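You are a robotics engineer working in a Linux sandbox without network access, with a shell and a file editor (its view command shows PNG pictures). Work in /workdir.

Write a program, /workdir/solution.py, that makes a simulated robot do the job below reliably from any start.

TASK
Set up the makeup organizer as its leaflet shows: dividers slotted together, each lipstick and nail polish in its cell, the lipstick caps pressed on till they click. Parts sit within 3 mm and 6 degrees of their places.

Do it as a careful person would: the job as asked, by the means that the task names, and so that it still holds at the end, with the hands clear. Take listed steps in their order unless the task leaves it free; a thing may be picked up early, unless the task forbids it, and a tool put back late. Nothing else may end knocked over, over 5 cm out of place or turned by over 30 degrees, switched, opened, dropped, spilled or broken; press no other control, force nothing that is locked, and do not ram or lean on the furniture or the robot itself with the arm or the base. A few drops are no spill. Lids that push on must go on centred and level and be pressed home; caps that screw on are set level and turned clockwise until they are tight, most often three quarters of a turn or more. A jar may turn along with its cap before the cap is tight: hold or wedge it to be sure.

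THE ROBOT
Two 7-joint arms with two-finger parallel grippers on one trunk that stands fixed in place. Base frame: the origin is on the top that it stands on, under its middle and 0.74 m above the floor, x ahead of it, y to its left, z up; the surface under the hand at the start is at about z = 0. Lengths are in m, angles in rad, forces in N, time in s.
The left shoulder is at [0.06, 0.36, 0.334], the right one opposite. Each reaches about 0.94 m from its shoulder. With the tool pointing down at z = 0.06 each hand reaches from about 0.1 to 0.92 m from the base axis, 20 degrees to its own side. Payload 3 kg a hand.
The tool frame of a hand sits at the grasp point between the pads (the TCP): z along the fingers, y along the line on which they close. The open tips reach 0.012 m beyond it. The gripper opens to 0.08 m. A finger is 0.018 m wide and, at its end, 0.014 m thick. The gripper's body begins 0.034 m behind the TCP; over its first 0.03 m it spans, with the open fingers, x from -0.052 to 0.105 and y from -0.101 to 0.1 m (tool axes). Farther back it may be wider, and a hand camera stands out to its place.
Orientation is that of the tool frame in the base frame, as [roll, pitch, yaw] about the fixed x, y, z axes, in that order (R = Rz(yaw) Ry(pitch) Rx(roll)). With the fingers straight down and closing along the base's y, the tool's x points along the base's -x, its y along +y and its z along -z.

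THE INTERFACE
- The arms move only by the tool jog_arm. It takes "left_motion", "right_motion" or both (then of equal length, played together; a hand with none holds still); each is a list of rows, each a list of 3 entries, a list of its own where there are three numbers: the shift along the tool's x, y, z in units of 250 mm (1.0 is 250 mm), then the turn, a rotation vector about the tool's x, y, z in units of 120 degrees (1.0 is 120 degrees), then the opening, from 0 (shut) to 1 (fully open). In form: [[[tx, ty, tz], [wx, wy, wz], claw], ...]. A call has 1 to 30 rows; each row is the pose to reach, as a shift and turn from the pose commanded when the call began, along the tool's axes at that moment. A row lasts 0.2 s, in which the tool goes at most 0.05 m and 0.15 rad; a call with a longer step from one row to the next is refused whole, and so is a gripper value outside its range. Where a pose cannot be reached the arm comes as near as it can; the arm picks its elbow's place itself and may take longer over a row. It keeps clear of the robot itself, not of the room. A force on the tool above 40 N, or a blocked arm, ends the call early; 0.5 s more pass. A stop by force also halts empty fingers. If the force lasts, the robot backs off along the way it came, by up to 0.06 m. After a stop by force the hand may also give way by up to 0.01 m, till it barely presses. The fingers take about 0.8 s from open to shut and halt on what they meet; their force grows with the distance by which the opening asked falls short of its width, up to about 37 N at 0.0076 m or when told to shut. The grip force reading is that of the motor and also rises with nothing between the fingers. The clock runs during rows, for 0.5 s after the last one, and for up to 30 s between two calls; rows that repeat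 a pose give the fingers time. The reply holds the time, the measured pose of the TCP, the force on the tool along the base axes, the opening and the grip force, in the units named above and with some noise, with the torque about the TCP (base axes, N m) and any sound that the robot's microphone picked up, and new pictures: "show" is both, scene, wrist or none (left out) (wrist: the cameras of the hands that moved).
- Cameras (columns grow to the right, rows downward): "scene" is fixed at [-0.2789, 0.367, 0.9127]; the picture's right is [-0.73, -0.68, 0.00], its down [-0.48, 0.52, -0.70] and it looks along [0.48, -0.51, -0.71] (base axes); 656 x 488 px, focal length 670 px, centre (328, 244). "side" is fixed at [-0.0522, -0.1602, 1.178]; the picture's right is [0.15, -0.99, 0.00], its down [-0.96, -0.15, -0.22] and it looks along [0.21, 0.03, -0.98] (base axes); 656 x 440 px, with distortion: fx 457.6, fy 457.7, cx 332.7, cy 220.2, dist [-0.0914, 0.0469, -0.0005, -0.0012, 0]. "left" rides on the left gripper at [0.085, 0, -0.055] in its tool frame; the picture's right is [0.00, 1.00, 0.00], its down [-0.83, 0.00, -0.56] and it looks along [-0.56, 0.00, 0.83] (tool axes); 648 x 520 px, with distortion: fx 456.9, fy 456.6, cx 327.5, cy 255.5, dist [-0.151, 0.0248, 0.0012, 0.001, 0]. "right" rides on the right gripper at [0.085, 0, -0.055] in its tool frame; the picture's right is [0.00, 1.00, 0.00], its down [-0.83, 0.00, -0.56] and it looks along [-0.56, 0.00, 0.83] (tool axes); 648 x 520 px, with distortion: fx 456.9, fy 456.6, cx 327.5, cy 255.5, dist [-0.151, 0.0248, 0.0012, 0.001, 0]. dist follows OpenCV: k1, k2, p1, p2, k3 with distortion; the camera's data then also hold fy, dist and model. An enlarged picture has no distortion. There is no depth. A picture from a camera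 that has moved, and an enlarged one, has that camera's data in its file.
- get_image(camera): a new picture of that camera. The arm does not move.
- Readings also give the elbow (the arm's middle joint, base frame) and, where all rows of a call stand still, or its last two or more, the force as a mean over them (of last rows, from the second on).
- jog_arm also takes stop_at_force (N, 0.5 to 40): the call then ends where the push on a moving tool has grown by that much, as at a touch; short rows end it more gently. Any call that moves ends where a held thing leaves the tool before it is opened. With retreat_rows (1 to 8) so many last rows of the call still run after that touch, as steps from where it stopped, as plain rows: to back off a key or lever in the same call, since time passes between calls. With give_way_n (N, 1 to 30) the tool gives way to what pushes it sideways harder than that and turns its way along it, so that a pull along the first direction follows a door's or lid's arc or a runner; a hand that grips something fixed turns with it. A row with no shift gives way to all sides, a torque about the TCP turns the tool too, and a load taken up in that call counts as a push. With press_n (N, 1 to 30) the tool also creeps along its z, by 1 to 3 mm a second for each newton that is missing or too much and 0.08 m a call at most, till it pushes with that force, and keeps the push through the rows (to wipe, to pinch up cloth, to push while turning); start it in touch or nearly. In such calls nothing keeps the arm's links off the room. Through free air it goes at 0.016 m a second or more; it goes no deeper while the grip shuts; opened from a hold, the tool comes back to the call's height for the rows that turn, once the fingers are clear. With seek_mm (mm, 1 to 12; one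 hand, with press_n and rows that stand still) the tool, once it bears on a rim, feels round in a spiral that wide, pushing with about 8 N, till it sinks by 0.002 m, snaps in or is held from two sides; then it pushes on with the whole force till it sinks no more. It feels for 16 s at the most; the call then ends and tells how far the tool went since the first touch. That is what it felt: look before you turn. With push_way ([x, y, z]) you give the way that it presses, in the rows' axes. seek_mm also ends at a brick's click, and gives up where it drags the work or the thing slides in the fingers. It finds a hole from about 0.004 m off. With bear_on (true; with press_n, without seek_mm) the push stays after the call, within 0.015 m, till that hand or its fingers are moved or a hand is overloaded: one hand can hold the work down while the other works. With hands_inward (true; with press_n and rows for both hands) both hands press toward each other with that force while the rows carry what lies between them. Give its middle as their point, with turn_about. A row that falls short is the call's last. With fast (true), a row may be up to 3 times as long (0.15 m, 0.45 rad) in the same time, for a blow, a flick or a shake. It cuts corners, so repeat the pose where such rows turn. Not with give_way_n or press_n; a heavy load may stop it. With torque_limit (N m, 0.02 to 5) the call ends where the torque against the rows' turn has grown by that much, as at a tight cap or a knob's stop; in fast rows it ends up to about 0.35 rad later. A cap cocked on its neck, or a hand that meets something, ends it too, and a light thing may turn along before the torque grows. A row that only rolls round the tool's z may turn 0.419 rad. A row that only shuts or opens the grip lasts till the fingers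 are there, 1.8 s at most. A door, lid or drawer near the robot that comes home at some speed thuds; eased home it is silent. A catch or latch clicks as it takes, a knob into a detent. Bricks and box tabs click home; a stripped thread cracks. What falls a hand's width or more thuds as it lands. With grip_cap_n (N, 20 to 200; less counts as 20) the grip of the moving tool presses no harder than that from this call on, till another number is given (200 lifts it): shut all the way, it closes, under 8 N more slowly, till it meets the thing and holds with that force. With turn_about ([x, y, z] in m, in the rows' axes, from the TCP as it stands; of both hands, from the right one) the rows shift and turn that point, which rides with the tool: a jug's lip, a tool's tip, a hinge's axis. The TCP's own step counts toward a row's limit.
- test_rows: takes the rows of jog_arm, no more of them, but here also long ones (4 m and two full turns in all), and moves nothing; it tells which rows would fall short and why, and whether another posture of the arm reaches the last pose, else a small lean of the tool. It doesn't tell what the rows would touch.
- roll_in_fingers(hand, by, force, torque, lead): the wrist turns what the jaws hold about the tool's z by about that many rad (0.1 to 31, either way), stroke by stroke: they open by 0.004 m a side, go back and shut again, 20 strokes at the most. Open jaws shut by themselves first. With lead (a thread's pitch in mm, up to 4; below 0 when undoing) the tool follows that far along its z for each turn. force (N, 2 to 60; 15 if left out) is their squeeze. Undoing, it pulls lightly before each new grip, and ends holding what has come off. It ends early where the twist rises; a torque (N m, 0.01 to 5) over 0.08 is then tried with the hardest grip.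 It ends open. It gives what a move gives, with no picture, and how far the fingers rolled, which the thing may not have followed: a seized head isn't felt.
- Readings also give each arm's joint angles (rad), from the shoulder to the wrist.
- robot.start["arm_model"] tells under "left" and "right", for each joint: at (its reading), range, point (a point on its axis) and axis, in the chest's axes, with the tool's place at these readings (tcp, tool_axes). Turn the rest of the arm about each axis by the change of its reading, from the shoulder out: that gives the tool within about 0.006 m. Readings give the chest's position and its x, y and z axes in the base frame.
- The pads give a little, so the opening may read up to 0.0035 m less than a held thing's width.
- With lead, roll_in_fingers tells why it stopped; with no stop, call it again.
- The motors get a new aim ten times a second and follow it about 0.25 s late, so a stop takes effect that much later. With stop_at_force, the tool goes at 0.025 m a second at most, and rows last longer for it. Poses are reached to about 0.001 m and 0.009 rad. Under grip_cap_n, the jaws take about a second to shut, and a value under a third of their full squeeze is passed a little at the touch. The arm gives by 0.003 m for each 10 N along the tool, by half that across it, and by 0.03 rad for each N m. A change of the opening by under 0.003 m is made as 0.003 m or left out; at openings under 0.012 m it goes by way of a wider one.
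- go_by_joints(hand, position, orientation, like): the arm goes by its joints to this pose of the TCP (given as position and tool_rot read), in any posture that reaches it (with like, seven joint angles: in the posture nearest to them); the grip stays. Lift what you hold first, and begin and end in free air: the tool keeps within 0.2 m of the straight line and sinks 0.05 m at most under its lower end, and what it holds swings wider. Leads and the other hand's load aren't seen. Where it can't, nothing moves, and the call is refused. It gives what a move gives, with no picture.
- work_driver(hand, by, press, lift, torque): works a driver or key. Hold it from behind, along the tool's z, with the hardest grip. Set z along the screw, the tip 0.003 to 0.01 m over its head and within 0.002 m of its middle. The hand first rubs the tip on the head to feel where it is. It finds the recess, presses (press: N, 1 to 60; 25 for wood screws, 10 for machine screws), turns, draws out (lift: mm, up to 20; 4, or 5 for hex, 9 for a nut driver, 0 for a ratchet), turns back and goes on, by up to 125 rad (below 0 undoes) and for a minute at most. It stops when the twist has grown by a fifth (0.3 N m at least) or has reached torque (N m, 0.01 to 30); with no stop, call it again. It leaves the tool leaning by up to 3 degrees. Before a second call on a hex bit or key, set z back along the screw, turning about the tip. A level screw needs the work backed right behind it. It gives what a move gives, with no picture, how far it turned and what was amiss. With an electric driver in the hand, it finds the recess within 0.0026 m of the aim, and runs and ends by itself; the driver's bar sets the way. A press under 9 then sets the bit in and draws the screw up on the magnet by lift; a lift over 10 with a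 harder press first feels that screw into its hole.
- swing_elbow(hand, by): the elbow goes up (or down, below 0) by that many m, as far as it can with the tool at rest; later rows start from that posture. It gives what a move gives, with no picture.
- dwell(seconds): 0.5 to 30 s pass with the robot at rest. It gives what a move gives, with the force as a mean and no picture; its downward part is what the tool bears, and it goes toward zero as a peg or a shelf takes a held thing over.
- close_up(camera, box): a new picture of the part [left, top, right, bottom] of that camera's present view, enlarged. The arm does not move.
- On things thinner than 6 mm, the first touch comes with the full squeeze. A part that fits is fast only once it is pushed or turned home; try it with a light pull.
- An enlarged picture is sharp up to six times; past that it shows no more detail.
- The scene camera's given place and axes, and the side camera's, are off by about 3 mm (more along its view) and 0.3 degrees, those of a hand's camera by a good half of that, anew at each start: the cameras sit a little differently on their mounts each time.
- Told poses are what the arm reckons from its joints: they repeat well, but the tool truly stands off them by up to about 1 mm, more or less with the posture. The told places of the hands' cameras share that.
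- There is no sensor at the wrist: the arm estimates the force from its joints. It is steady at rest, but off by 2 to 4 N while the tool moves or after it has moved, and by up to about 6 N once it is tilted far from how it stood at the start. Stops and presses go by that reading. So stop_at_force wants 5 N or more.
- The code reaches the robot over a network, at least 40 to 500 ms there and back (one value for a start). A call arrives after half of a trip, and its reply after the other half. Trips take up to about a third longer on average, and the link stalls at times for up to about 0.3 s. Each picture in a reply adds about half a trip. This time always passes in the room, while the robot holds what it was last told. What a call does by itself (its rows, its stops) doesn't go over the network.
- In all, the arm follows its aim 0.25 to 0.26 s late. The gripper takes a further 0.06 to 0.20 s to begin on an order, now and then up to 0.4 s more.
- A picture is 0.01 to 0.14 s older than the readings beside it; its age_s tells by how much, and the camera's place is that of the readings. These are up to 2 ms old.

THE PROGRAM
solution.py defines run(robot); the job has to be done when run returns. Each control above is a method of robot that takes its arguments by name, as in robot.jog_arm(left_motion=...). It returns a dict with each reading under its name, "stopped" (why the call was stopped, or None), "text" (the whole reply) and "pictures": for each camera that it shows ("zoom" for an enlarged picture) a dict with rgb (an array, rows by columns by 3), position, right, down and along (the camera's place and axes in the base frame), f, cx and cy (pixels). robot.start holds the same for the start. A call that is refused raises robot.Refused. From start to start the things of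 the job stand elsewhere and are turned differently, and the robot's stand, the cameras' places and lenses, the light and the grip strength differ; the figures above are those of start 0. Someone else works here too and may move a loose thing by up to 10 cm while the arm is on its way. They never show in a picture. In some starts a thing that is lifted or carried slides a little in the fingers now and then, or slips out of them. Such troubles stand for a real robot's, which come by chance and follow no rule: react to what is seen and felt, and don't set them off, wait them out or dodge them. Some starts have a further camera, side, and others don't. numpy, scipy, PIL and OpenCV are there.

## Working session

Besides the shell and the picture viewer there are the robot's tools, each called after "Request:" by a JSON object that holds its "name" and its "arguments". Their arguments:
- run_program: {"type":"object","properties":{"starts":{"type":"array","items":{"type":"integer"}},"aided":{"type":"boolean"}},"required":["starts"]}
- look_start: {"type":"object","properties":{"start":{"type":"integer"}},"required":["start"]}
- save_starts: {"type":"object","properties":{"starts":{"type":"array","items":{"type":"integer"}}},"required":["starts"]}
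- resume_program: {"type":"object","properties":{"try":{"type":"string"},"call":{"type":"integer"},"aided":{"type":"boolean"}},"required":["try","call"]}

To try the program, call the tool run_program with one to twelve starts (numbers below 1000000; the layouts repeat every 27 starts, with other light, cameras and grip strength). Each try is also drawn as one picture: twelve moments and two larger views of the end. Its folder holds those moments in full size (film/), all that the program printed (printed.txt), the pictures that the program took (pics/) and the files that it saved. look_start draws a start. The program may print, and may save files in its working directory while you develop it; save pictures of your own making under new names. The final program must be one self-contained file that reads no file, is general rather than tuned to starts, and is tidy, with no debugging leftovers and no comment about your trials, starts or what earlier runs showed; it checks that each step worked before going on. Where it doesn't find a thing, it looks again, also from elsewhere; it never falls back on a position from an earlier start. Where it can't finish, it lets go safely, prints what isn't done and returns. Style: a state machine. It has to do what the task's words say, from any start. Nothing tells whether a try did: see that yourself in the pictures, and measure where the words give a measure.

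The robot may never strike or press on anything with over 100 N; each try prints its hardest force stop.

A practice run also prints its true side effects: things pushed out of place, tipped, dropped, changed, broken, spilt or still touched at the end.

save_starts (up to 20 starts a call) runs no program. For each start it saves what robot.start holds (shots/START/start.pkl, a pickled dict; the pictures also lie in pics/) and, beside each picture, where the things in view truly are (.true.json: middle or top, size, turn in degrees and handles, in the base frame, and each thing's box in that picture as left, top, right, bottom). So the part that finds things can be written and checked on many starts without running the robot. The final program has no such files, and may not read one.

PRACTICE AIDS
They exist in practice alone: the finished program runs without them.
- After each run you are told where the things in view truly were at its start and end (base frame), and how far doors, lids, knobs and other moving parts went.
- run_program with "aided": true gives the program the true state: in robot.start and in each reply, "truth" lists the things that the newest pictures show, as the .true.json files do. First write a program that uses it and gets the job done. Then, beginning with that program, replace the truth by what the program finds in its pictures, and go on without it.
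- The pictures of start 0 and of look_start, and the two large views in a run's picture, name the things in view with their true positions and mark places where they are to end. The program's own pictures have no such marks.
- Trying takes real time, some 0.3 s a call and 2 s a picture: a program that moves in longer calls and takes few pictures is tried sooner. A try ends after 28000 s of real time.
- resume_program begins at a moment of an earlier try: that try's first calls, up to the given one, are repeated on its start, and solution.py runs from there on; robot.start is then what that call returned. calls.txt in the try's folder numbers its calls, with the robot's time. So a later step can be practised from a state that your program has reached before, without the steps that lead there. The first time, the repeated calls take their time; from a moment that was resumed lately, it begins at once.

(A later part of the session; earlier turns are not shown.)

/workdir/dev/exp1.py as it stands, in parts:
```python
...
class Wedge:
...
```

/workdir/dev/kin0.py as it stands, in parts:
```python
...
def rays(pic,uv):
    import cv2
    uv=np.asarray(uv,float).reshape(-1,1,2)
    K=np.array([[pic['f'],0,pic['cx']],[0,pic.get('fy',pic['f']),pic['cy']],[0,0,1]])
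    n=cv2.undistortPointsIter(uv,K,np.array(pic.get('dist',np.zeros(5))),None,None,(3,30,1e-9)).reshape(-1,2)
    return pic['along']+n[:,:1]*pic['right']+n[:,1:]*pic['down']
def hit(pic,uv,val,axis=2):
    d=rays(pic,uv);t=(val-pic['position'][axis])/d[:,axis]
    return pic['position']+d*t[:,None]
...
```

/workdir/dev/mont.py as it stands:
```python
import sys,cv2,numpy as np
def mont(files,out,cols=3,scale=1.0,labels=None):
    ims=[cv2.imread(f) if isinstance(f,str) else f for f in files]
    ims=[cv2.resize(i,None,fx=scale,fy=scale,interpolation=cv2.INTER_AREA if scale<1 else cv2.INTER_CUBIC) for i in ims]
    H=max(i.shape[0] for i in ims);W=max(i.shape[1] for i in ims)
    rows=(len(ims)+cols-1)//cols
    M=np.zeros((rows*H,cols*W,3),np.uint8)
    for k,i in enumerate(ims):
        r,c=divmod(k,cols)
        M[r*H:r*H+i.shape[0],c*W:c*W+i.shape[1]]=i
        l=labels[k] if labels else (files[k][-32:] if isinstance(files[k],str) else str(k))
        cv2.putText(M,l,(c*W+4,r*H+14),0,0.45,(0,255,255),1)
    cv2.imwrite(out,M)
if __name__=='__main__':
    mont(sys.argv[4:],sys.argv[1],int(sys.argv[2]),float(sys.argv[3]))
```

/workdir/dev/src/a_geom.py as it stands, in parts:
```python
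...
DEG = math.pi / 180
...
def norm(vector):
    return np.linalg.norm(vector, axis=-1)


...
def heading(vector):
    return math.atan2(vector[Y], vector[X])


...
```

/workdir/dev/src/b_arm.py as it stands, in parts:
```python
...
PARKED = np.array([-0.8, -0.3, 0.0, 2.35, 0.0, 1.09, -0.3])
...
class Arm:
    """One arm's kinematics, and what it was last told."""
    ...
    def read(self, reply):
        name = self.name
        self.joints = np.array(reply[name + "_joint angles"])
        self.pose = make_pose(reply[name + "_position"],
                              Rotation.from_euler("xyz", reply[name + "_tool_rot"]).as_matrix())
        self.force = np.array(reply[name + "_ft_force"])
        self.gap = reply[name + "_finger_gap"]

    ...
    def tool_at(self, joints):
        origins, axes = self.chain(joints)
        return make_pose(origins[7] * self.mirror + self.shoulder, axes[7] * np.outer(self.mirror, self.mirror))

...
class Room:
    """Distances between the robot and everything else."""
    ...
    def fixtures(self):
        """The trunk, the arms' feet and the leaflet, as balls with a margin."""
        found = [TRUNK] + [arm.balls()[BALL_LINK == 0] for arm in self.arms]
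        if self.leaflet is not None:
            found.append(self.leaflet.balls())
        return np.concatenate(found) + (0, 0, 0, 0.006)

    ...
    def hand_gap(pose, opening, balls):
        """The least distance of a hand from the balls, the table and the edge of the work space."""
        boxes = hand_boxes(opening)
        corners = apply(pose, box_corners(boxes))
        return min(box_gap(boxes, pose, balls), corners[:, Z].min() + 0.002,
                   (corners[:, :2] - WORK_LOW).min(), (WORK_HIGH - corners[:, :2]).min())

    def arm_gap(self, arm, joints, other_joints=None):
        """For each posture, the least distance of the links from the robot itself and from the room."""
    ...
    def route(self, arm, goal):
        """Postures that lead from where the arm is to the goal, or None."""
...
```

Request:
{"name": "run_program", "arguments": {"starts": [1,6,8,17], "aided": true}}

```text
start 1: the program ran to its end; ended at 181 s after 95 calls; force stops 0; side effects: none; picture: runs/006_start1/film.png
truly, at the start (base frame, m): makeup organizer middle [0.232, -0.134, 0.017], turned -9.0 degrees; long divider middle [0.4, 0.158, 0.022], turned -127.0 degrees; short divider middle [0.368, 0.182, 0.022], turned -127.0 degrees; short divider middle [0.336, 0.206, 0.022], turned -127.0 degrees; short divider middle [0.303, 0.23, 0.022], turned -127.0 degrees; red lipstick middle [0.552, -0.437, 0.033], turned -24.0 degrees; red nail polish middle [0.388, -0.28, 0.036], turned -120.0 degrees; pink lipstick middle [0.177, 0.076, 0.033], turned -46.0 degrees; pink nail polish middle [0.257, -0.015, 0.036], turned -42.0 degrees; orange lipstick middle [0.303, -0.236, 0.033], turned -138.0 degrees; orange nail polish middle [0.438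, -0.074, 0.036], turned -99.0 degrees; purple lipstick middle [0.404, -0.015, 0.033], turned -27.0 degrees; purple nail polish middle [0.42, -0.444, 0.036], turned 166.0 degrees; lipstick cap middle [0.21, -0.33, 0.012], turned 80.0 degrees; lipstick cap middle [0.302, -0.418, 0.012], turned 13.0 degrees; lipstick cap middle [0.072, -0.117, 0.012], turned 18.0 degrees
truly, at the end (base frame, m): makeup organizer middle [0.232, -0.134, 0.017], turned -9.0 degrees; long divider middle [0.4, 0.158, 0.022], turned -127.0 degrees; short divider middle [0.368, 0.182, 0.022], turned -127.0 degrees; short divider middle [0.336, 0.206, 0.022], turned -127.0 degrees; short divider middle [0.303, 0.23, 0.022], turned -127.0 degrees; red lipstick middle [0.552, -0.437, 0.033], turned -24.0 degrees; red nail polish middle [0.388, -0.28, 0.036], turned -120.0 degrees; pink lipstick middle [0.177, 0.076, 0.033], turned -46.0 degrees; pink nail polish middle [0.257, -0.015, 0.036], turned -42.0 degrees; orange lipstick middle [0.303, -0.236, 0.033], turned -138.0 degrees; orange nail polish middle [0.438, -0.074, 0.036], turned -99.0 degrees; purple lipstick middle [0.404, -0.015, 0.033], turned -27.0 degrees; purple nail polish middle [0.42, -0.444, 0.036], turned 166.0 degrees; lipstick cap middle [0.21, -0.33, 0.012], turned 80.0 degrees; lipstick cap middle [0.302, -0.418, 0.012], turned 13.0 degrees; lipstick cap middle [0.072, -0.117, 0.012], turned 18.0 degrees

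start 6: the program crashed; ended at 41 s after 27 calls; force stops 0; side effects: none; picture: runs/006_start6/film.png
truly, at the start (base frame, m): makeup organizer middle [0.364, -0.065, 0.017], turned -83.0 degrees; long divider middle [0.456, 0.097, 0.022], turned -91.0 degrees; short divider middle [0.416, 0.098, 0.022], turned -91.0 degrees; short divider middle [0.376, 0.098, 0.022], turned -91.0 degrees; short divider middle [0.336, 0.099, 0.022], turned -91.0 degrees; red lipstick middle [0.148, -0.481, 0.033], turned 47.0 degrees; red nail polish middle [0.327, -0.273, 0.036], turned -64.0 degrees; pink lipstick middle [0.261, 0.043, 0.033], turned 77.0 degrees; pink nail polish middle [0.41, -0.442, 0.036], turned -79.0 degrees; orange lipstick middle [0.394, -0.514, 0.033], turned -35.0 degrees; orange nail polish middle [0.2, -0.121, 0.036], turned 27.0 degrees; purple lipstick middle [0.33, -0.195, 0.033], turned -40.0 degrees; purple nail polish middle [0.271, -0.503, 0.036], turned -78.0 degrees; lipstick cap middle [0.203, -0.465, 0.012], turned -68.0 degrees; lipstick cap middle [0.403, -0.375, 0.012], turned 150.0 degrees; lipstick cap middle [0.252, -0.298, 0.012], turned 147.0 degrees
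truly, at the end (base frame, m): makeup organizer middle [0.364, -0.065, 0.017], turned -83.0 degrees; long divider middle [0.456, 0.097, 0.022], turned -91.0 degrees; short divider middle [0.416, 0.098, 0.022], turned -91.0 degrees; short divider middle [0.376, 0.098, 0.022], turned -91.0 degrees; short divider middle [0.336, 0.099, 0.022], turned -91.0 degrees; red lipstick middle [0.148, -0.481, 0.033], turned 47.0 degrees; red nail polish middle [0.327, -0.273, 0.036], turned -64.0 degrees; pink lipstick middle [0.261, 0.043, 0.033], turned 77.0 degrees; pink nail polish middle [0.41, -0.442, 0.036], turned -79.0 degrees; orange lipstick middle [0.394, -0.514, 0.033], turned -35.0 degrees; orange nail polish middle [0.2, -0.121, 0.036], turned 27.0 degrees; purple lipstick middle [0.33, -0.195, 0.033], turned -40.0 degrees; purple nail polish middle [0.271, -0.503, 0.036], turned -78.0 degrees; lipstick cap middle [0.203, -0.465, 0.012], turned -68.0 degrees; lipstick cap middle [0.403, -0.375, 0.012], turned 150.0 degrees; lipstick cap middle [0.252, -0.298, 0.012], turned 147.0 degrees
Traceback (most recent call last):
  File "solution.py", line 593, in run
    for k in range(4): look(d,(*c,0.03),0.24,pitches=(0,10,20),yaws=[tray['yaw']+90*k+o for o in (0,-20,20)],arms=[arm])
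                       ~~~~^^^^^^^^^^^^^^^^^^^^^^^^^^^^^^^^^^^^^^^^^^^^^^^^^^^^^^^^^^^^^^^^^^^^^^^^^^^^^^^^^^^^^^^^^^^^^
  File "solution.py", line 579, in look
    d.bring(best[1],best[2]); d.picture(best[1]); return best[1]
    ~~~~~~~^^^^^^^^^^^^^^^^^
  File "solution.py", line 514, in bring
    self.travel(arm, joints)
    ~~~~~~~~~~~^^^^^^^^^^^^^
  File "solution.py", line 493, in travel
    raise Setback("the %s arm found no way" % arm.name)
<run_path>.Setback: the right arm found no way

start 8: the program ran to its end; ended at 177 s after 94 calls; force stops 0; side effects: none; picture: runs/006_start8/film.png
truly, at the start (base frame, m): makeup organizer middle [0.283, 0.03, 0.017], turned -86.0 degrees; long divider middle [0.419, 0.204, 0.022], turned -82.0 degrees; short divider middle [0.379, 0.199, 0.022], turned -82.0 degrees; short divider middle [0.34, 0.193, 0.022], turned -82.0 degrees; short divider middle [0.3, 0.187, 0.022], turned -82.0 degrees; red lipstick middle [0.269, -0.342, 0.033], turned -158.0 degrees; red nail polish middle [0.458, 0.054, 0.036], turned -58.0 degrees; pink lipstick middle [0.459, -0.055, 0.033], turned 87.0 degrees; pink nail polish middle [0.257, -0.16, 0.036], turned -97.0 degrees; orange lipstick middle [0.21, -0.325, 0.033], turned -20.0 degrees; orange nail polish middle [0.387, -0.241, 0.036], turned -76.0 degrees; purple lipstick middle [0.392, 0.071, 0.033], turned 91.0 degrees; purple nail polish middle [0.355, -0.332, 0.036], turned -39.0 degrees; lipstick cap middle [0.209, -0.105, 0.012], turned 94.0 degrees; lipstick cap middle [0.386, -0.004, 0.012], turned -147.0 degrees; lipstick cap middle [0.361, -0.43, 0.012], turned 114.0 degrees
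truly, at the end (base frame, m): makeup organizer middle [0.283, 0.03, 0.017], turned -86.0 degrees; long divider middle [0.419, 0.204, 0.022], turned -82.0 degrees; short divider middle [0.379, 0.199, 0.022], turned -82.0 degrees; short divider middle [0.34, 0.193, 0.022], turned -82.0 degrees; short divider middle [0.3, 0.187, 0.022], turned -82.0 degrees; red lipstick middle [0.269, -0.342, 0.033], turned -158.0 degrees; red nail polish middle [0.458, 0.054, 0.036], turned -58.0 degrees; pink lipstick middle [0.459, -0.055, 0.033], turned 87.0 degrees; pink nail polish middle [0.257, -0.16, 0.036], turned -97.0 degrees; orange lipstick middle [0.21, -0.325, 0.033], turned -20.0 degrees; orange nail polish middle [0.387, -0.241, 0.036], turned -76.0 degrees; purple lipstick middle [0.392, 0.071, 0.033], turned 91.0 degrees; purple nail polish middle [0.355, -0.332, 0.036], turned -39.0 degrees; lipstick cap middle [0.209, -0.105, 0.012], turned 94.0 degrees; lipstick cap middle [0.386, -0.004, 0.012], turned -147.0 degrees; lipstick cap middle [0.361, -0.43, 0.012], turned 114.0 degrees

start 17: the program ran to its end; ended at 131 s after 95 calls; force stops 1, the hardest at 62 N; side effects: none; picture: runs/006_start17/film.png
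truly, at the start (base frame, m): makeup organizer middle [0.276, -0.06, 0.017], turned -3.0 degrees; long divider middle [0.275, 0.089, 0.022], turned -114.0 degrees; short divider middle [0.238, 0.105, 0.022], turned -114.0 degrees; short divider middle [0.202, 0.121, 0.022], turned -114.0 degrees; short divider middle [0.165, 0.137, 0.022], turned -114.0 degrees; red lipstick middle [0.223, -0.178, 0.033], turned -12.0 degrees; red nail polish middle [0.521, -0.353, 0.036], turned 36.0 degrees; pink lipstick middle [0.343, -0.167, 0.033], turned 137.0 degrees; pink nail polish middle [0.342, -0.32, 0.036], turned 115.0 degrees; orange lipstick middle [0.048, -0.228, 0.033], turned -171.0 degrees; orange nail polish middle [0.337, -0.407, 0.036], turned -48.0 degrees; purple lipstick middle [0.366, 0.029, 0.033], turned -151.0 degrees; purple nail polish middle [0.348, -0.222, 0.036], turned 172.0 degrees; lipstick cap middle [0.161, -0.445, 0.012], turned 20.0 degrees; lipstick cap middle [0.253, -0.293, 0.012], turned -90.0 degrees; lipstick cap middle [0.376, -0.592, 0.012], turned 2.0 degrees
truly, at the end (base frame, m): makeup organizer middle [0.276, -0.06, 0.017], turned -3.0 degrees; long divider middle [0.275, 0.089, 0.022], turned -114.0 degrees; short divider middle [0.238, 0.105, 0.022], turned -114.0 degrees; short divider middle [0.202, 0.121, 0.022], turned -114.0 degrees; short divider middle [0.165, 0.137, 0.022], turned -114.0 degrees; red lipstick middle [0.223, -0.178, 0.033], turned -12.0 degrees; red nail polish middle [0.482, -0.612, 0.036], turned -1.0 degrees; pink lipstick middle [0.343, -0.167, 0.033], turned 137.0 degrees; pink nail polish middle [0.339, -0.321, 0.036], turned 108.0 degrees; orange lipstick middle [0.048, -0.228, 0.033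], turned -171.0 degrees; orange nail polish middle [0.332, -0.408, 0.036], turned -53.0 degrees; purple lipstick middle [0.366, 0.029, 0.033], turned -151.0 degrees; purple nail polish middle [0.348, -0.222, 0.036], turned 172.0 degrees; lipstick cap middle [0.161, -0.445, 0.012], turned 20.0 degrees; lipstick cap middle [0.253, -0.293, 0.012], turned -90.0 degrees; lipstick cap middle [0.371, -0.651, 0.012], turned 86.0 degrees
  #81 115.8 go_ l p[0.5499, -0.0006, 0.2295] F[-2.7, -1.8, -2.0] T[0.0, -0.31, 0.0] gap 0.0800 gf 0 stops so far: 1, the hardest at 62 N | stopped (left hand): the force on the tool passed its limit at 62 N (the readings are from after the stop); the commanded pose is now the measured one
  #82 117.3 go_ l p[0.347, -0.2067, 0.2049] F[-1.0, 0.6, 2.7] T[-0.09, -0.02, 0.16] gap 0.0800 gf 0 stops so far: 1, the hardest at 62 N
  #83 118.4 go_ l p[0.3479, -0.2064, 0.1305] F[-0.6, 1.4, 1.5] T[-0.26, -0.05, 0.08] gap 0.0800 gf 0 stops so far: 1, the hardest at 62 N
  #85 120.8 go_ l p[0.4911, 0.2914, 0.3592] F[-0.7, -0.7, -0.3] T[-0.02, -0.13, 0.11] gap 0.0800 gf 0 stops so far: 1, the hardest at 62 N
  #86 123.3 go_ l p[0.3748, 0.6848, 0.3499] F[-0.6, -1.3, 0.4] T[-0.06, -0.06, -0.11] gap 0.0800 gf 0 stops so far: 1, the hardest at 62 N
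  #87 125.0 go_ r p[0.2082, -0.4724, 0.0892] F[-0.4, 0.2, -0.3] T[-0.27, 0.17, -0.01] gap 0.0800 gf 0 stops so far: 1, the hardest at 62 N
  #90 127.3 go_ r p[0.2935, -0.3655, 0.0903] F[-0.4, 0.0, -1.0] T[-0.24, -0.03, 0.08] gap 0.0800 gf 0 the right wrist leant on something, up to 11 N | stops so far: 2, the hardest at 62 N | stopped (right hand): the arm was blocked; the commanded pose is now the measured one
  #91 128.7 go_ r p[0.3087, -0.2928, 0.0893] F[-0.8, -0.1, -0.1] T[-0.36, 0.03, -0.08] gap 0.0800 gf 0 the right wrist leant on something, up to 9 N | stops so far: 2, the hardest at 62 N
  #94 130.8 go_ r p[0.4749, -0.1799, 0.3735] F[0.3, 0.9, -0.3] T[-0.13, 0.05, -0.14] gap 0.0800 gf 0 stops so far: 2, the hardest at 62 N
```

```bash
cd /workdir; ls runs; df -h . | tail -1
```

```text
003_start0
004_start3
005_start1
006_start1
006_start17
006_start6
006_start8
/dev/vda        252G  1.7G   80G   3% /
```

```bash
cd /workdir; cut -c1-260 runs/006_start17/printed.txt | head -12; echo; cut -c1-300 runs/006_start6/printed.txt | head; ls runs/006_start17/film; tail -32 runs/006_start17/calls.txt | tr '\n' ';'
```

```text
  #81 115.8 go_ l p[0.5499, -0.0006, 0.2295] F[-2.7, -1.8, -2.0] T[0.0, -0.31, 0.0] gap 0.0800 gf 0 stops so far: 1, the hardest at 62 N | stopped (left hand): the force on the tool passed its limit at 62 N (the readings are from after the stop); the commanded
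  #82 117.3 go_ l p[0.347, -0.2067, 0.2049] F[-1.0, 0.6, 2.7] T[-0.09, -0.02, 0.16] gap 0.0800 gf 0 stops so far: 1, the hardest at 62 N
  #83 118.4 go_ l p[0.3479, -0.2064, 0.1305] F[-0.6, 1.4, 1.5] T[-0.26, -0.05, 0.08] gap 0.0800 gf 0 stops so far: 1, the hardest at 62 N
  #85 120.8 go_ l p[0.4911, 0.2914, 0.3592] F[-0.7, -0.7, -0.3] T[-0.02, -0.13, 0.11] gap 0.0800 gf 0 stops so far: 1, the hardest at 62 N
  #86 123.3 go_ l p[0.3748, 0.6848, 0.3499] F[-0.6, -1.3, 0.4] T[-0.06, -0.06, -0.11] gap 0.0800 gf 0 stops so far: 1, the hardest at 62 N
  #87 125.0 go_ r p[0.2082, -0.4724, 0.0892] F[-0.4, 0.2, -0.3] T[-0.27, 0.17, -0.01] gap 0.0800 gf 0 stops so far: 1, the hardest at 62 N
  #90 127.3 go_ r p[0.2935, -0.3655, 0.0903] F[-0.4, 0.0, -1.0] T[-0.24, -0.03, 0.08] gap 0.0800 gf 0 the right wrist leant on something, up to 11 N | stops so far: 2, the hardest at 62 N | stopped (right hand): the arm was blocked; the commanded pose is now t
  #91 128.7 go_ r p[0.3087, -0.2928, 0.0893] F[-0.8, -0.1, -0.1] T[-0.36, 0.03, -0.08] gap 0.0800 gf 0 the right wrist leant on something, up to 9 N | stops so far: 2, the hardest at 62 N
  #94 130.8 go_ r p[0.4749, -0.1799, 0.3735] F[0.3, 0.9, -0.3] T[-0.13, 0.05, -0.14] gap 0.0800 gf 0 stops so far: 2, the hardest at 62 N

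Traceback (most recent call last):
  File "solution.py", line 593, in run
    for k in range(4): look(d,(*c,0.03),0.24,pitches=(0,10,20),yaws=[tray['yaw']+90*k+o for o in (0,-20,20)],arms=[arm])
                       ~~~~^^^^^^^^^^^^^^^^^^^^^^^^^^^^^^^^^^^^^^^^^^^^^^^^^^^^^^^^^^^^^^^^^^^^^^^^^^^^^^^^^^^^^^^^^^^^^
  File "solution.py", line 579, in look
    d.bring(best[1],best[2]); d.picture(best[1]); return best[1]
00_0s.png
01_14s.png
02_27s.png
03_32s.png
04_44s.png
05_61s.png
06_75s.png
07_88s.png
08_100s.png
09_106s.png
10_118s.png
11_131s.png
64 84.7 s go_by_joints;65 88.3 s go_by_joints;66 88.3 s get_image;67 90.4 s go_by_joints;68 90.4 s get_image;69 94.3 s go_by_joints;70 94.3 s get_image;71 97.6 s go_by_joints;72 100.3 s go_by_joints;73 102.7 s go_by_joints;74 102.8 s get_image;75 105.7 s go_by_joints;76 106.5 s go_by_joints;77 106.5 s get_image;78 108.1 s go_by_joints;79 111.7 s go_by_joints;80 114.5 s go_by_joints;81 115.8 s go_by_joints;82 117.3 s go_by_joints;83 118.4 s go_by_joints;84 118.4 s get_image;85 120.8 s go_by_joints;86 123.3 s go_by_joints;87 125.0 s go_by_joints;88 125.0 s get_image;89 125.1 s close_up;90 127.3 s go_by_joints;91 128.7 s go_by_joints;92 128.7 s get_image;93 128.8 s close_up;94 130.8 s go_by_joints;95 130.8 s get_image;
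```

View /workdir/runs/006_start17/film.png

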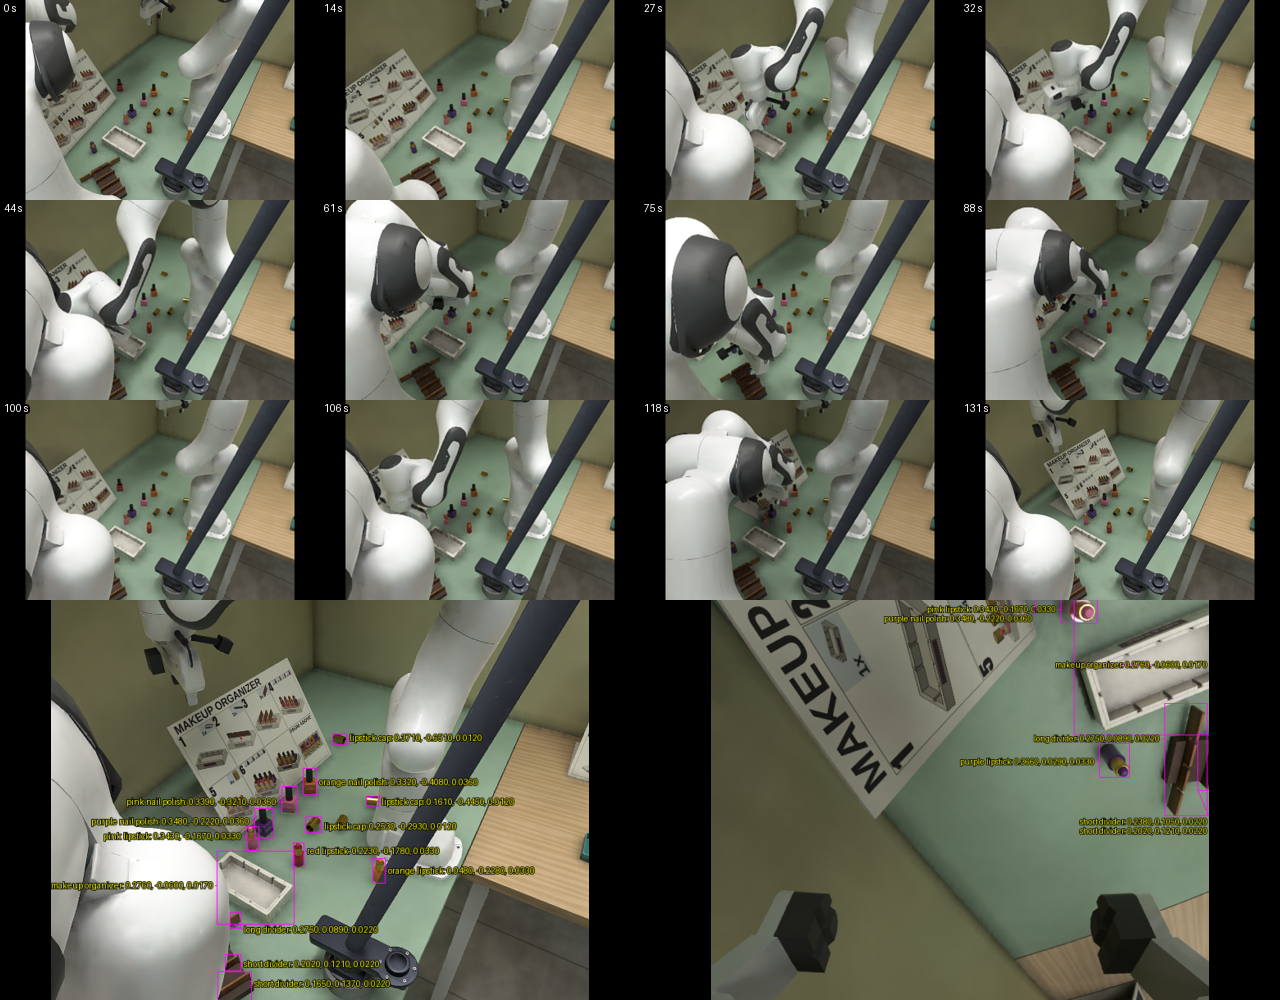

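```bash
cd /workdir/dev; cat > load.py <<'E'
import pickle,glob,cv2,numpy as np
def loadrun(d,tag=None):
    out=[]
    for f in sorted(glob.glob(d+'/p[0-9]*.pkl')):
        p=pickle.load(open(f,'rb'))
        if tag and p['tag'] not in tag: continue
        p['rgb']=cv2.imdecode(p['png'],1)[:,:,::-1].copy();p['file']=f;out.append(p)
    return out
E
python3 - <<'E'
from load import *
from mont import mont
P=loadrun('../runs/006_start17')
s=pickle.load(open('../shots/17/start.pkl','rb'))
ims=[p['rgb'][:,:,::-1] for p in P[:6]]
mont(ims,'../tmp/m1.png',3,1)
ims=[pickle.load(open(f'../shots/{k}/start.pkl','rb'))['pictures'][c]['rgb'][:,:,::-1] for k,c in ((3,'scene'),(3,'left'),(3,'side'))]
mont(ims,'../tmp/m2.png',3,1)
E
```

```text
(no output)
```

View /workdir/tmp/m1.png

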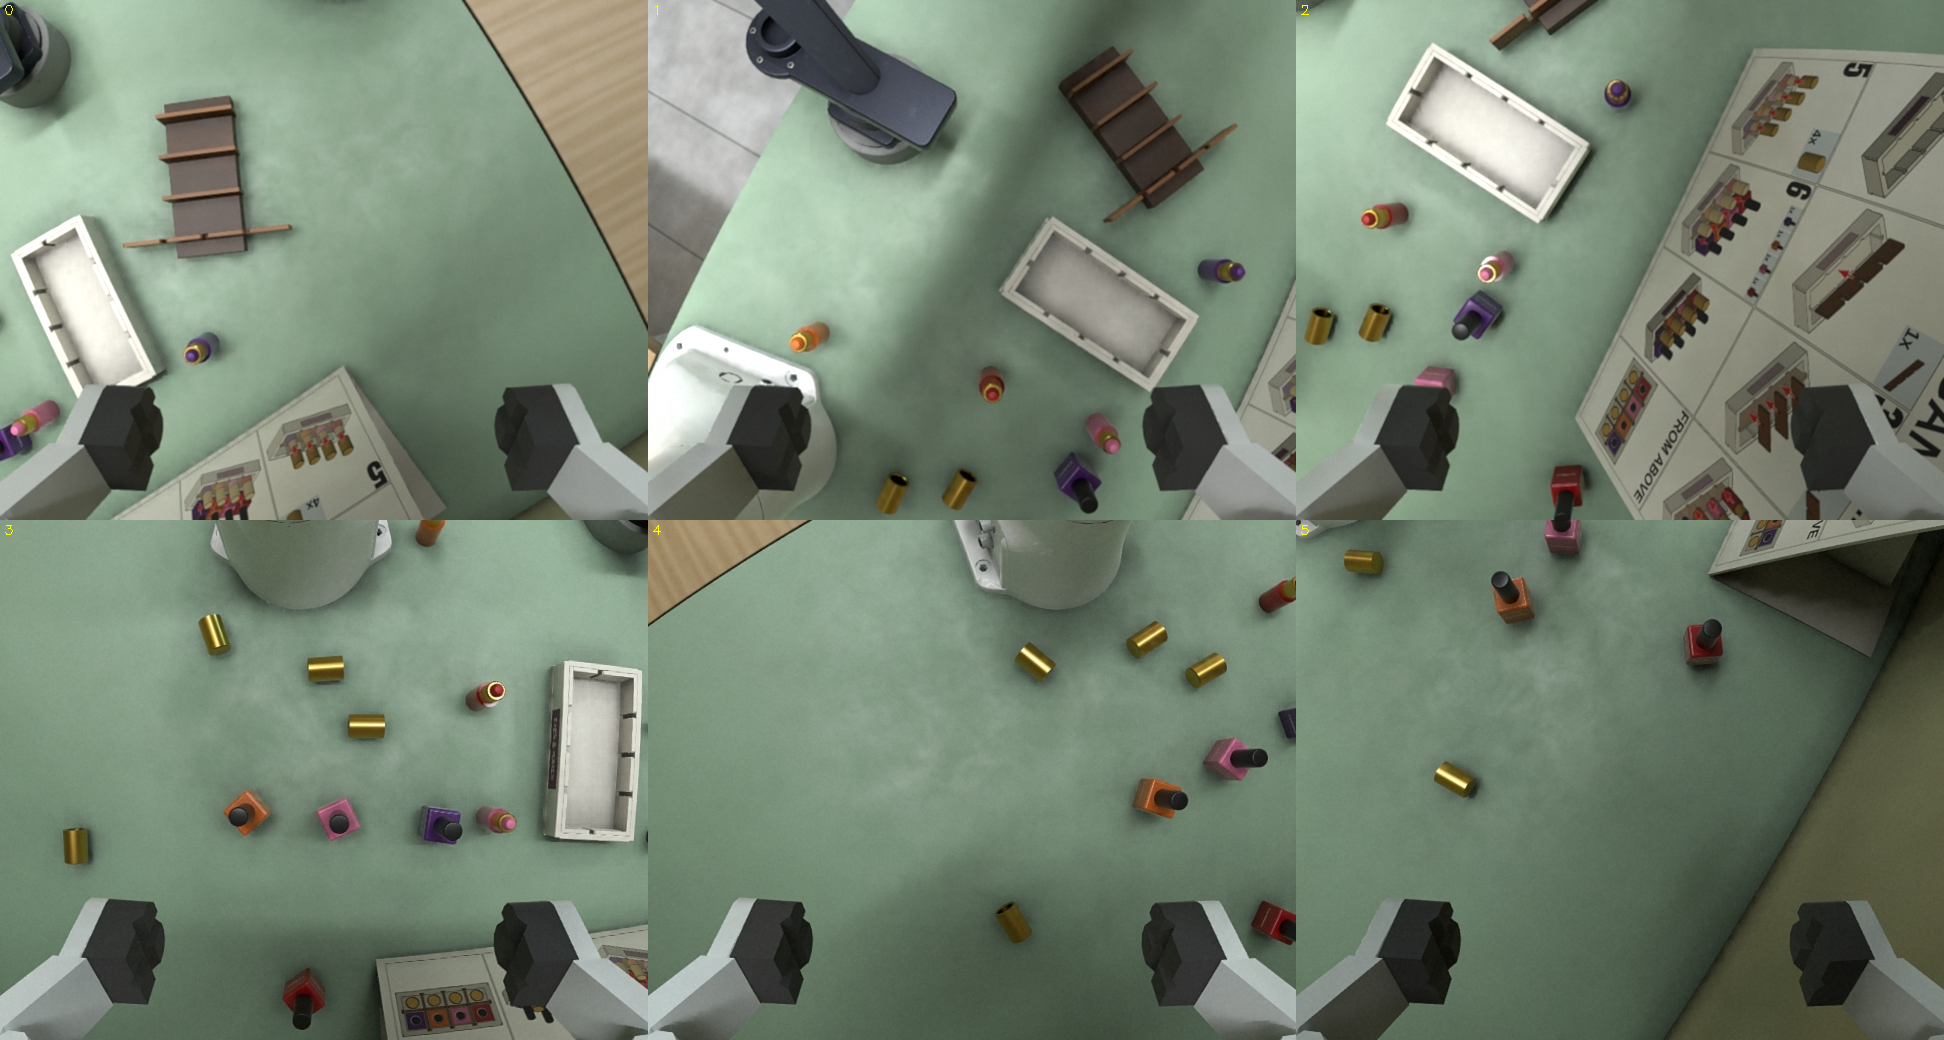

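View /workdir/tmp/m2.png

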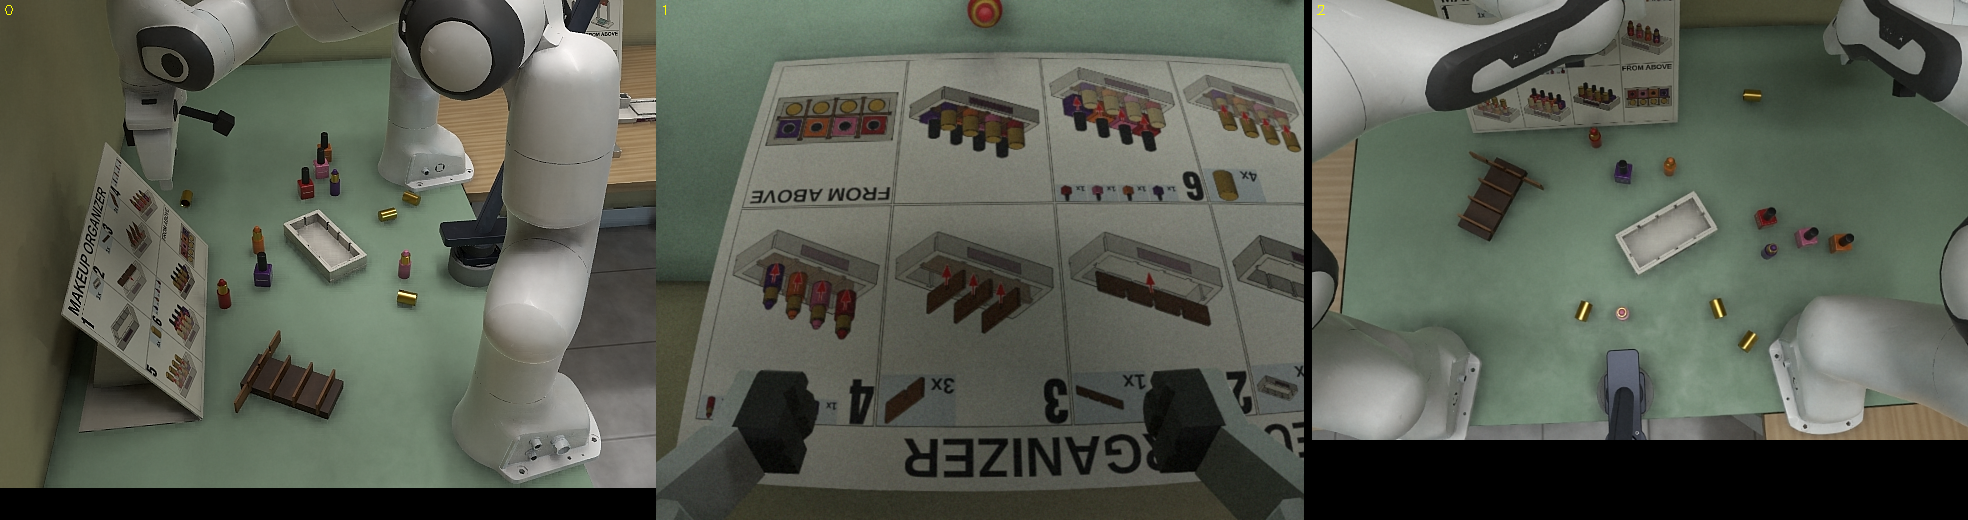

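```bash
cd /workdir/dev; python3 - <<'E'
from kin0 import *
from load import *
np.set_printoptions(precision=4,suppress=True)
d=pickle.load(open('../shots/3/start.pkl','rb'))['pictures']
b=hit(d['scene'],[(203,418),(208,243),(79,432)],0.002);print(b,np.linalg.norm(b[0]-b[1]))
print(hit(d['left'],[(777-656,61)],0.002),hit(d['side'],[(1473-1312,132),(1677-1312,123)],0.002))
print(hit(d['scene'],[(62,317)],b[0,1]+ (b[2,1]-b[0,1])*0.9,1),hit(d['scene'],[(106,143)],b[1,1]+(b[2,1]-b[0,1])*0.9,1))
def tri(a):
    A=np.zeros((3,3));B=np.zeros(3)
    for p,uv in a:
        r=rays(p,[uv])[0];r/=np.linalg.norm(r);M=np.eye(3)-np.outer(r,r);A+=M;B+=M@p['position']
    return np.linalg.solve(A,B)
P=loadrun('../runs/006_start17')
print(hit(P[2],[(1754-1296,49),(1576-1296,417)],0.002), hit(P[5],[(1711-1296,55),(1870-1296,136)],0.002),hit(P[0],[(345,367),(446,513)],0.002))
print('wall',hit(P[5],[(1940-1296,20),(1665-1296,515)],0))
for p in P[-22:]: print(p['n'],p['tag'],p['camera'],p['state'][p['camera']+'_position'],p['state'][p['camera']+'_joint angles'])
E
```

```text
[[ 0.5217  0.2943  0.002 ]
 [ 0.5254 -0.1305  0.002 ]
 [ 0.7119  0.2995  0.002 ]] 0.4248456674503497
[[ 0.521  -0.1265  0.002 ]] [[ 0.5214  0.2986  0.002 ]
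 [ 0.5212 -0.1231  0.002 ]]
[[0.6729 0.2989 0.2576]] [[ 0.676  -0.1259  0.2557]]
[[ 0.4551  0.138   0.002 ]
 [ 0.4929 -0.2828  0.002 ]] [[ 0.495  -0.2754  0.002 ]
 [ 0.6831 -0.2603  0.002 ]] [[0.458  0.1375 0.002 ]
 [0.6529 0.1506 0.002 ]]
wall [[ 0.6978 -0.0871  0.    ]
 [ 0.6979 -0.7181  0.    ]]
44 tray left [0.295, -0.0143, 0.1734] [0.923, -0.037, 0.087, 2.585, 0.003, 0.592, -0.96]
46 tray left [0.2742, -0.0987, 0.1564] [1.052, 0.438, 0.178, 1.918, -0.295, 1.37, -0.239]
47 fingers left [0.2742, -0.0987, 0.1564] [1.052, 0.438, 0.178, 1.918, -0.295, 1.37, -0.239]
48 fingers left [0.2742, -0.0987, 0.1564] [1.052, 0.438, 0.178, 1.918, -0.295, 1.37, -0.239]
51 fingers left [0.2743, -0.0987, 0.1565] [1.052, 0.436, 0.178, 1.92, -0.295, 1.368, -0.241]
54 rack left [0.2304, 0.0874, 0.114] [0.918, -0.077, 0.178, 2.815, -0.421, 0.668, -0.532]
56 rack left [0.2495, 0.1, 0.1431] [0.894, -0.134, -0.012, 2.754, 0.197, 0.848, 0.309]
58 thing left [0.2232, -0.1625, 0.1268] [1.236, 0.323, 0.031, 2.231, -0.024, 0.593, -0.283]
59 thing left [0.2232, -0.1625, 0.1268] [1.236, 0.323, 0.031, 2.231, -0.024, 0.593, -0.283]
62 thing left [0.4875, -0.3534, 0.1245] [1.36, 1.169, -0.482, 0.946, -0.056, 0.869, -1.904]
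63 thing left [0.4875, -0.3534, 0.1245] [1.36, 1.169, -0.482, 0.946, -0.056, 0.869, -1.904]
66 thing left [0.3427, -0.1514, 0.1275] [1.004, 0.405, 0.061, 2.094, -0.037, 0.644, -0.482]
68 thing left [0.3494, -0.3064, 0.1294] [0.761, 0.871, 0.539, 1.407, -0.482, 1.0, -0.691]
70 thing left [0.0959, -0.2006, 0.1109] [0.23, 0.89, 1.101, 2.323, 0.079, 0.255, 1.546]
74 thing right [0.3535, -0.436, 0.1249] [-0.248, -0.059, -0.148, 2.745, 0.379, 0.92, 0.349]
77 thing right [0.3664, 0.0133, 0.1268] [0.897, 0.178, -0.012, 2.459, -0.002, 0.504, -0.684]
84 thing left [0.3479, -0.2064, 0.1305] [1.094, 0.52, 0.007, 1.888, -0.009, 0.731, -0.464]
88 thing right [0.2082, -0.4724, 0.0892] [-0.956, 0.03, 0.351, 2.852, -0.077, 1.049, -0.012]
89 thing right [0.2082, -0.4724, 0.0892] [-0.956, 0.03, 0.351, 2.852, -0.077, 1.049, -0.012]
92 thing right [0.3087, -0.2928, 0.0893] [0.127, 0.162, 0.052, 2.639, 0.131, 1.119, 0.079]
93 thing right [0.3087, -0.2928, 0.0893] [0.127, 0.162, 0.052, 2.639, 0.131, 1.119, 0.079]
95 thing right [0.4749, -0.1799, 0.3735] [0.36, -0.319, 0.045, 2.304, 0.016, 1.154, -0.656]
```

```bash
cd /workdir/dev; cat > t5.py <<'E'
import pickle,time
exec(open('src/a_geom.py').read()+open('src/b_arm.py').read()+open('src/c_drive.py').read()+open('exp1.py').read())
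np.set_printoptions(precision=3,suppress=True,linewidth=200)
d=pickle.load(open('../shots/17/start.pkl','rb'))
arms=[Arm(n,d) for n in('left','right')]
for a in arms: a.read(d); a.joints=PARKED
room=Room(arms);L,R=arms;room.leaflet=Wedge()
g=np.array([1.094, 0.52, 0.007, 1.888, -0.009, 0.731, -0.464])
r=room.route(L,g);print(r)
fx=room.fixtures()
for a,b in zip([PARKED]+r,r):
    for q in np.linspace(a,b,14):
        T=L.tool_at(q);print(T[:3,3],round(heading(T[:3,1])/DEG),round(room.hand_gap(T,.08,fx),3),room.arm_gap(L,q[None]))
    print()
E
python3 t5.py
```

```text
[array([ 0.406,  0.222,  0.004,  2.056, -0.006,  0.861, -0.404]), array([ 1.094,  0.476,  0.007,  1.885, -0.008,  0.778, -0.464]), array([ 1.094,  0.52 ,  0.007,  1.888, -0.009,  0.731, -0.464])]
[0.375 0.685 0.35 ] 119 0.04 [0.135]
[0.413 0.661 0.343] 113 0.04 [0.155]
[0.448 0.634 0.336] 107 0.04 [0.18]
[0.481 0.602 0.329] 101 0.04 [0.185]
[0.512 0.566 0.321] 95 0.04 [0.185]
[0.539 0.527 0.313] 90 0.04 [0.158]
[0.563 0.484 0.304] 84 0.04 [0.134]
[0.582 0.438 0.295] 78 0.04 [0.115]
[0.597 0.39  0.286] 72 0.033 [0.095]
[0.607 0.339 0.275] 66 0.02 [0.078]
[0.613 0.287 0.265] 61 -0.012 [0.066]
[0.612 0.234 0.254] 55 -0.017 [0.059]
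[0.607 0.181 0.242] 49 -0.018 [0.059]
[0.596 0.127 0.23 ] 43 -0.024 [0.065]

[0.596 0.127 0.23 ] 43 -0.024 [0.065]
[0.586 0.097 0.225] 40 -0.017 [0.071]
[0.576 0.067 0.22 ] 36 -0.021 [0.079]
[0.563 0.038 0.215] 33 -0.016 [0.089]
[0.549 0.009 0.209] 30 -0.022 [0.086]
[ 0.533 -0.019  0.204] 27 -0.018 [0.097]
[ 0.515 -0.046  0.198] 23 -0.01 [0.109]
[ 0.495 -0.072  0.192] 20 0.001 [0.122]
[ 0.474 -0.098  0.186] 17 0.014 [0.137]
[ 0.452 -0.122  0.18 ] 13 0.031 [0.153]
[ 0.428 -0.145  0.174] 10 0.04 [0.153]
[ 0.403 -0.167  0.168] 7 0.04 [0.124]
[ 0.376 -0.187  0.162] 3 0.04 [0.096]
[ 0.348 -0.207  0.155] 0 0.04 [0.068]

[ 0.348 -0.207  0.155] 0 0.04 [0.068]
[ 0.348 -0.207  0.154] 0 0.04 [0.068]
[ 0.348 -0.207  0.152] 0 0.04 [0.068]
[ 0.348 -0.207  0.15 ] 0 0.04 [0.067]
[ 0.348 -0.207  0.148] 0 0.04 [0.067]
[ 0.348 -0.207  0.146] 0 0.04 [0.067]
[ 0.348 -0.207  0.144] 0 0.04 [0.067]
[ 0.348 -0.207  0.142] 0 0.04 [0.067]
[ 0.348 -0.207  0.14 ] 0 0.04 [0.067]
[ 0.348 -0.207  0.138] 0 0.04 [0.066]
[ 0.348 -0.207  0.136] 0 0.04 [0.066]
[ 0.348 -0.207  0.134] 0 0.04 [0.066]
[ 0.348 -0.207  0.132] 0 0.04 [0.066]
[ 0.348 -0.207  0.13 ] 0 0.04 [0.066]
```

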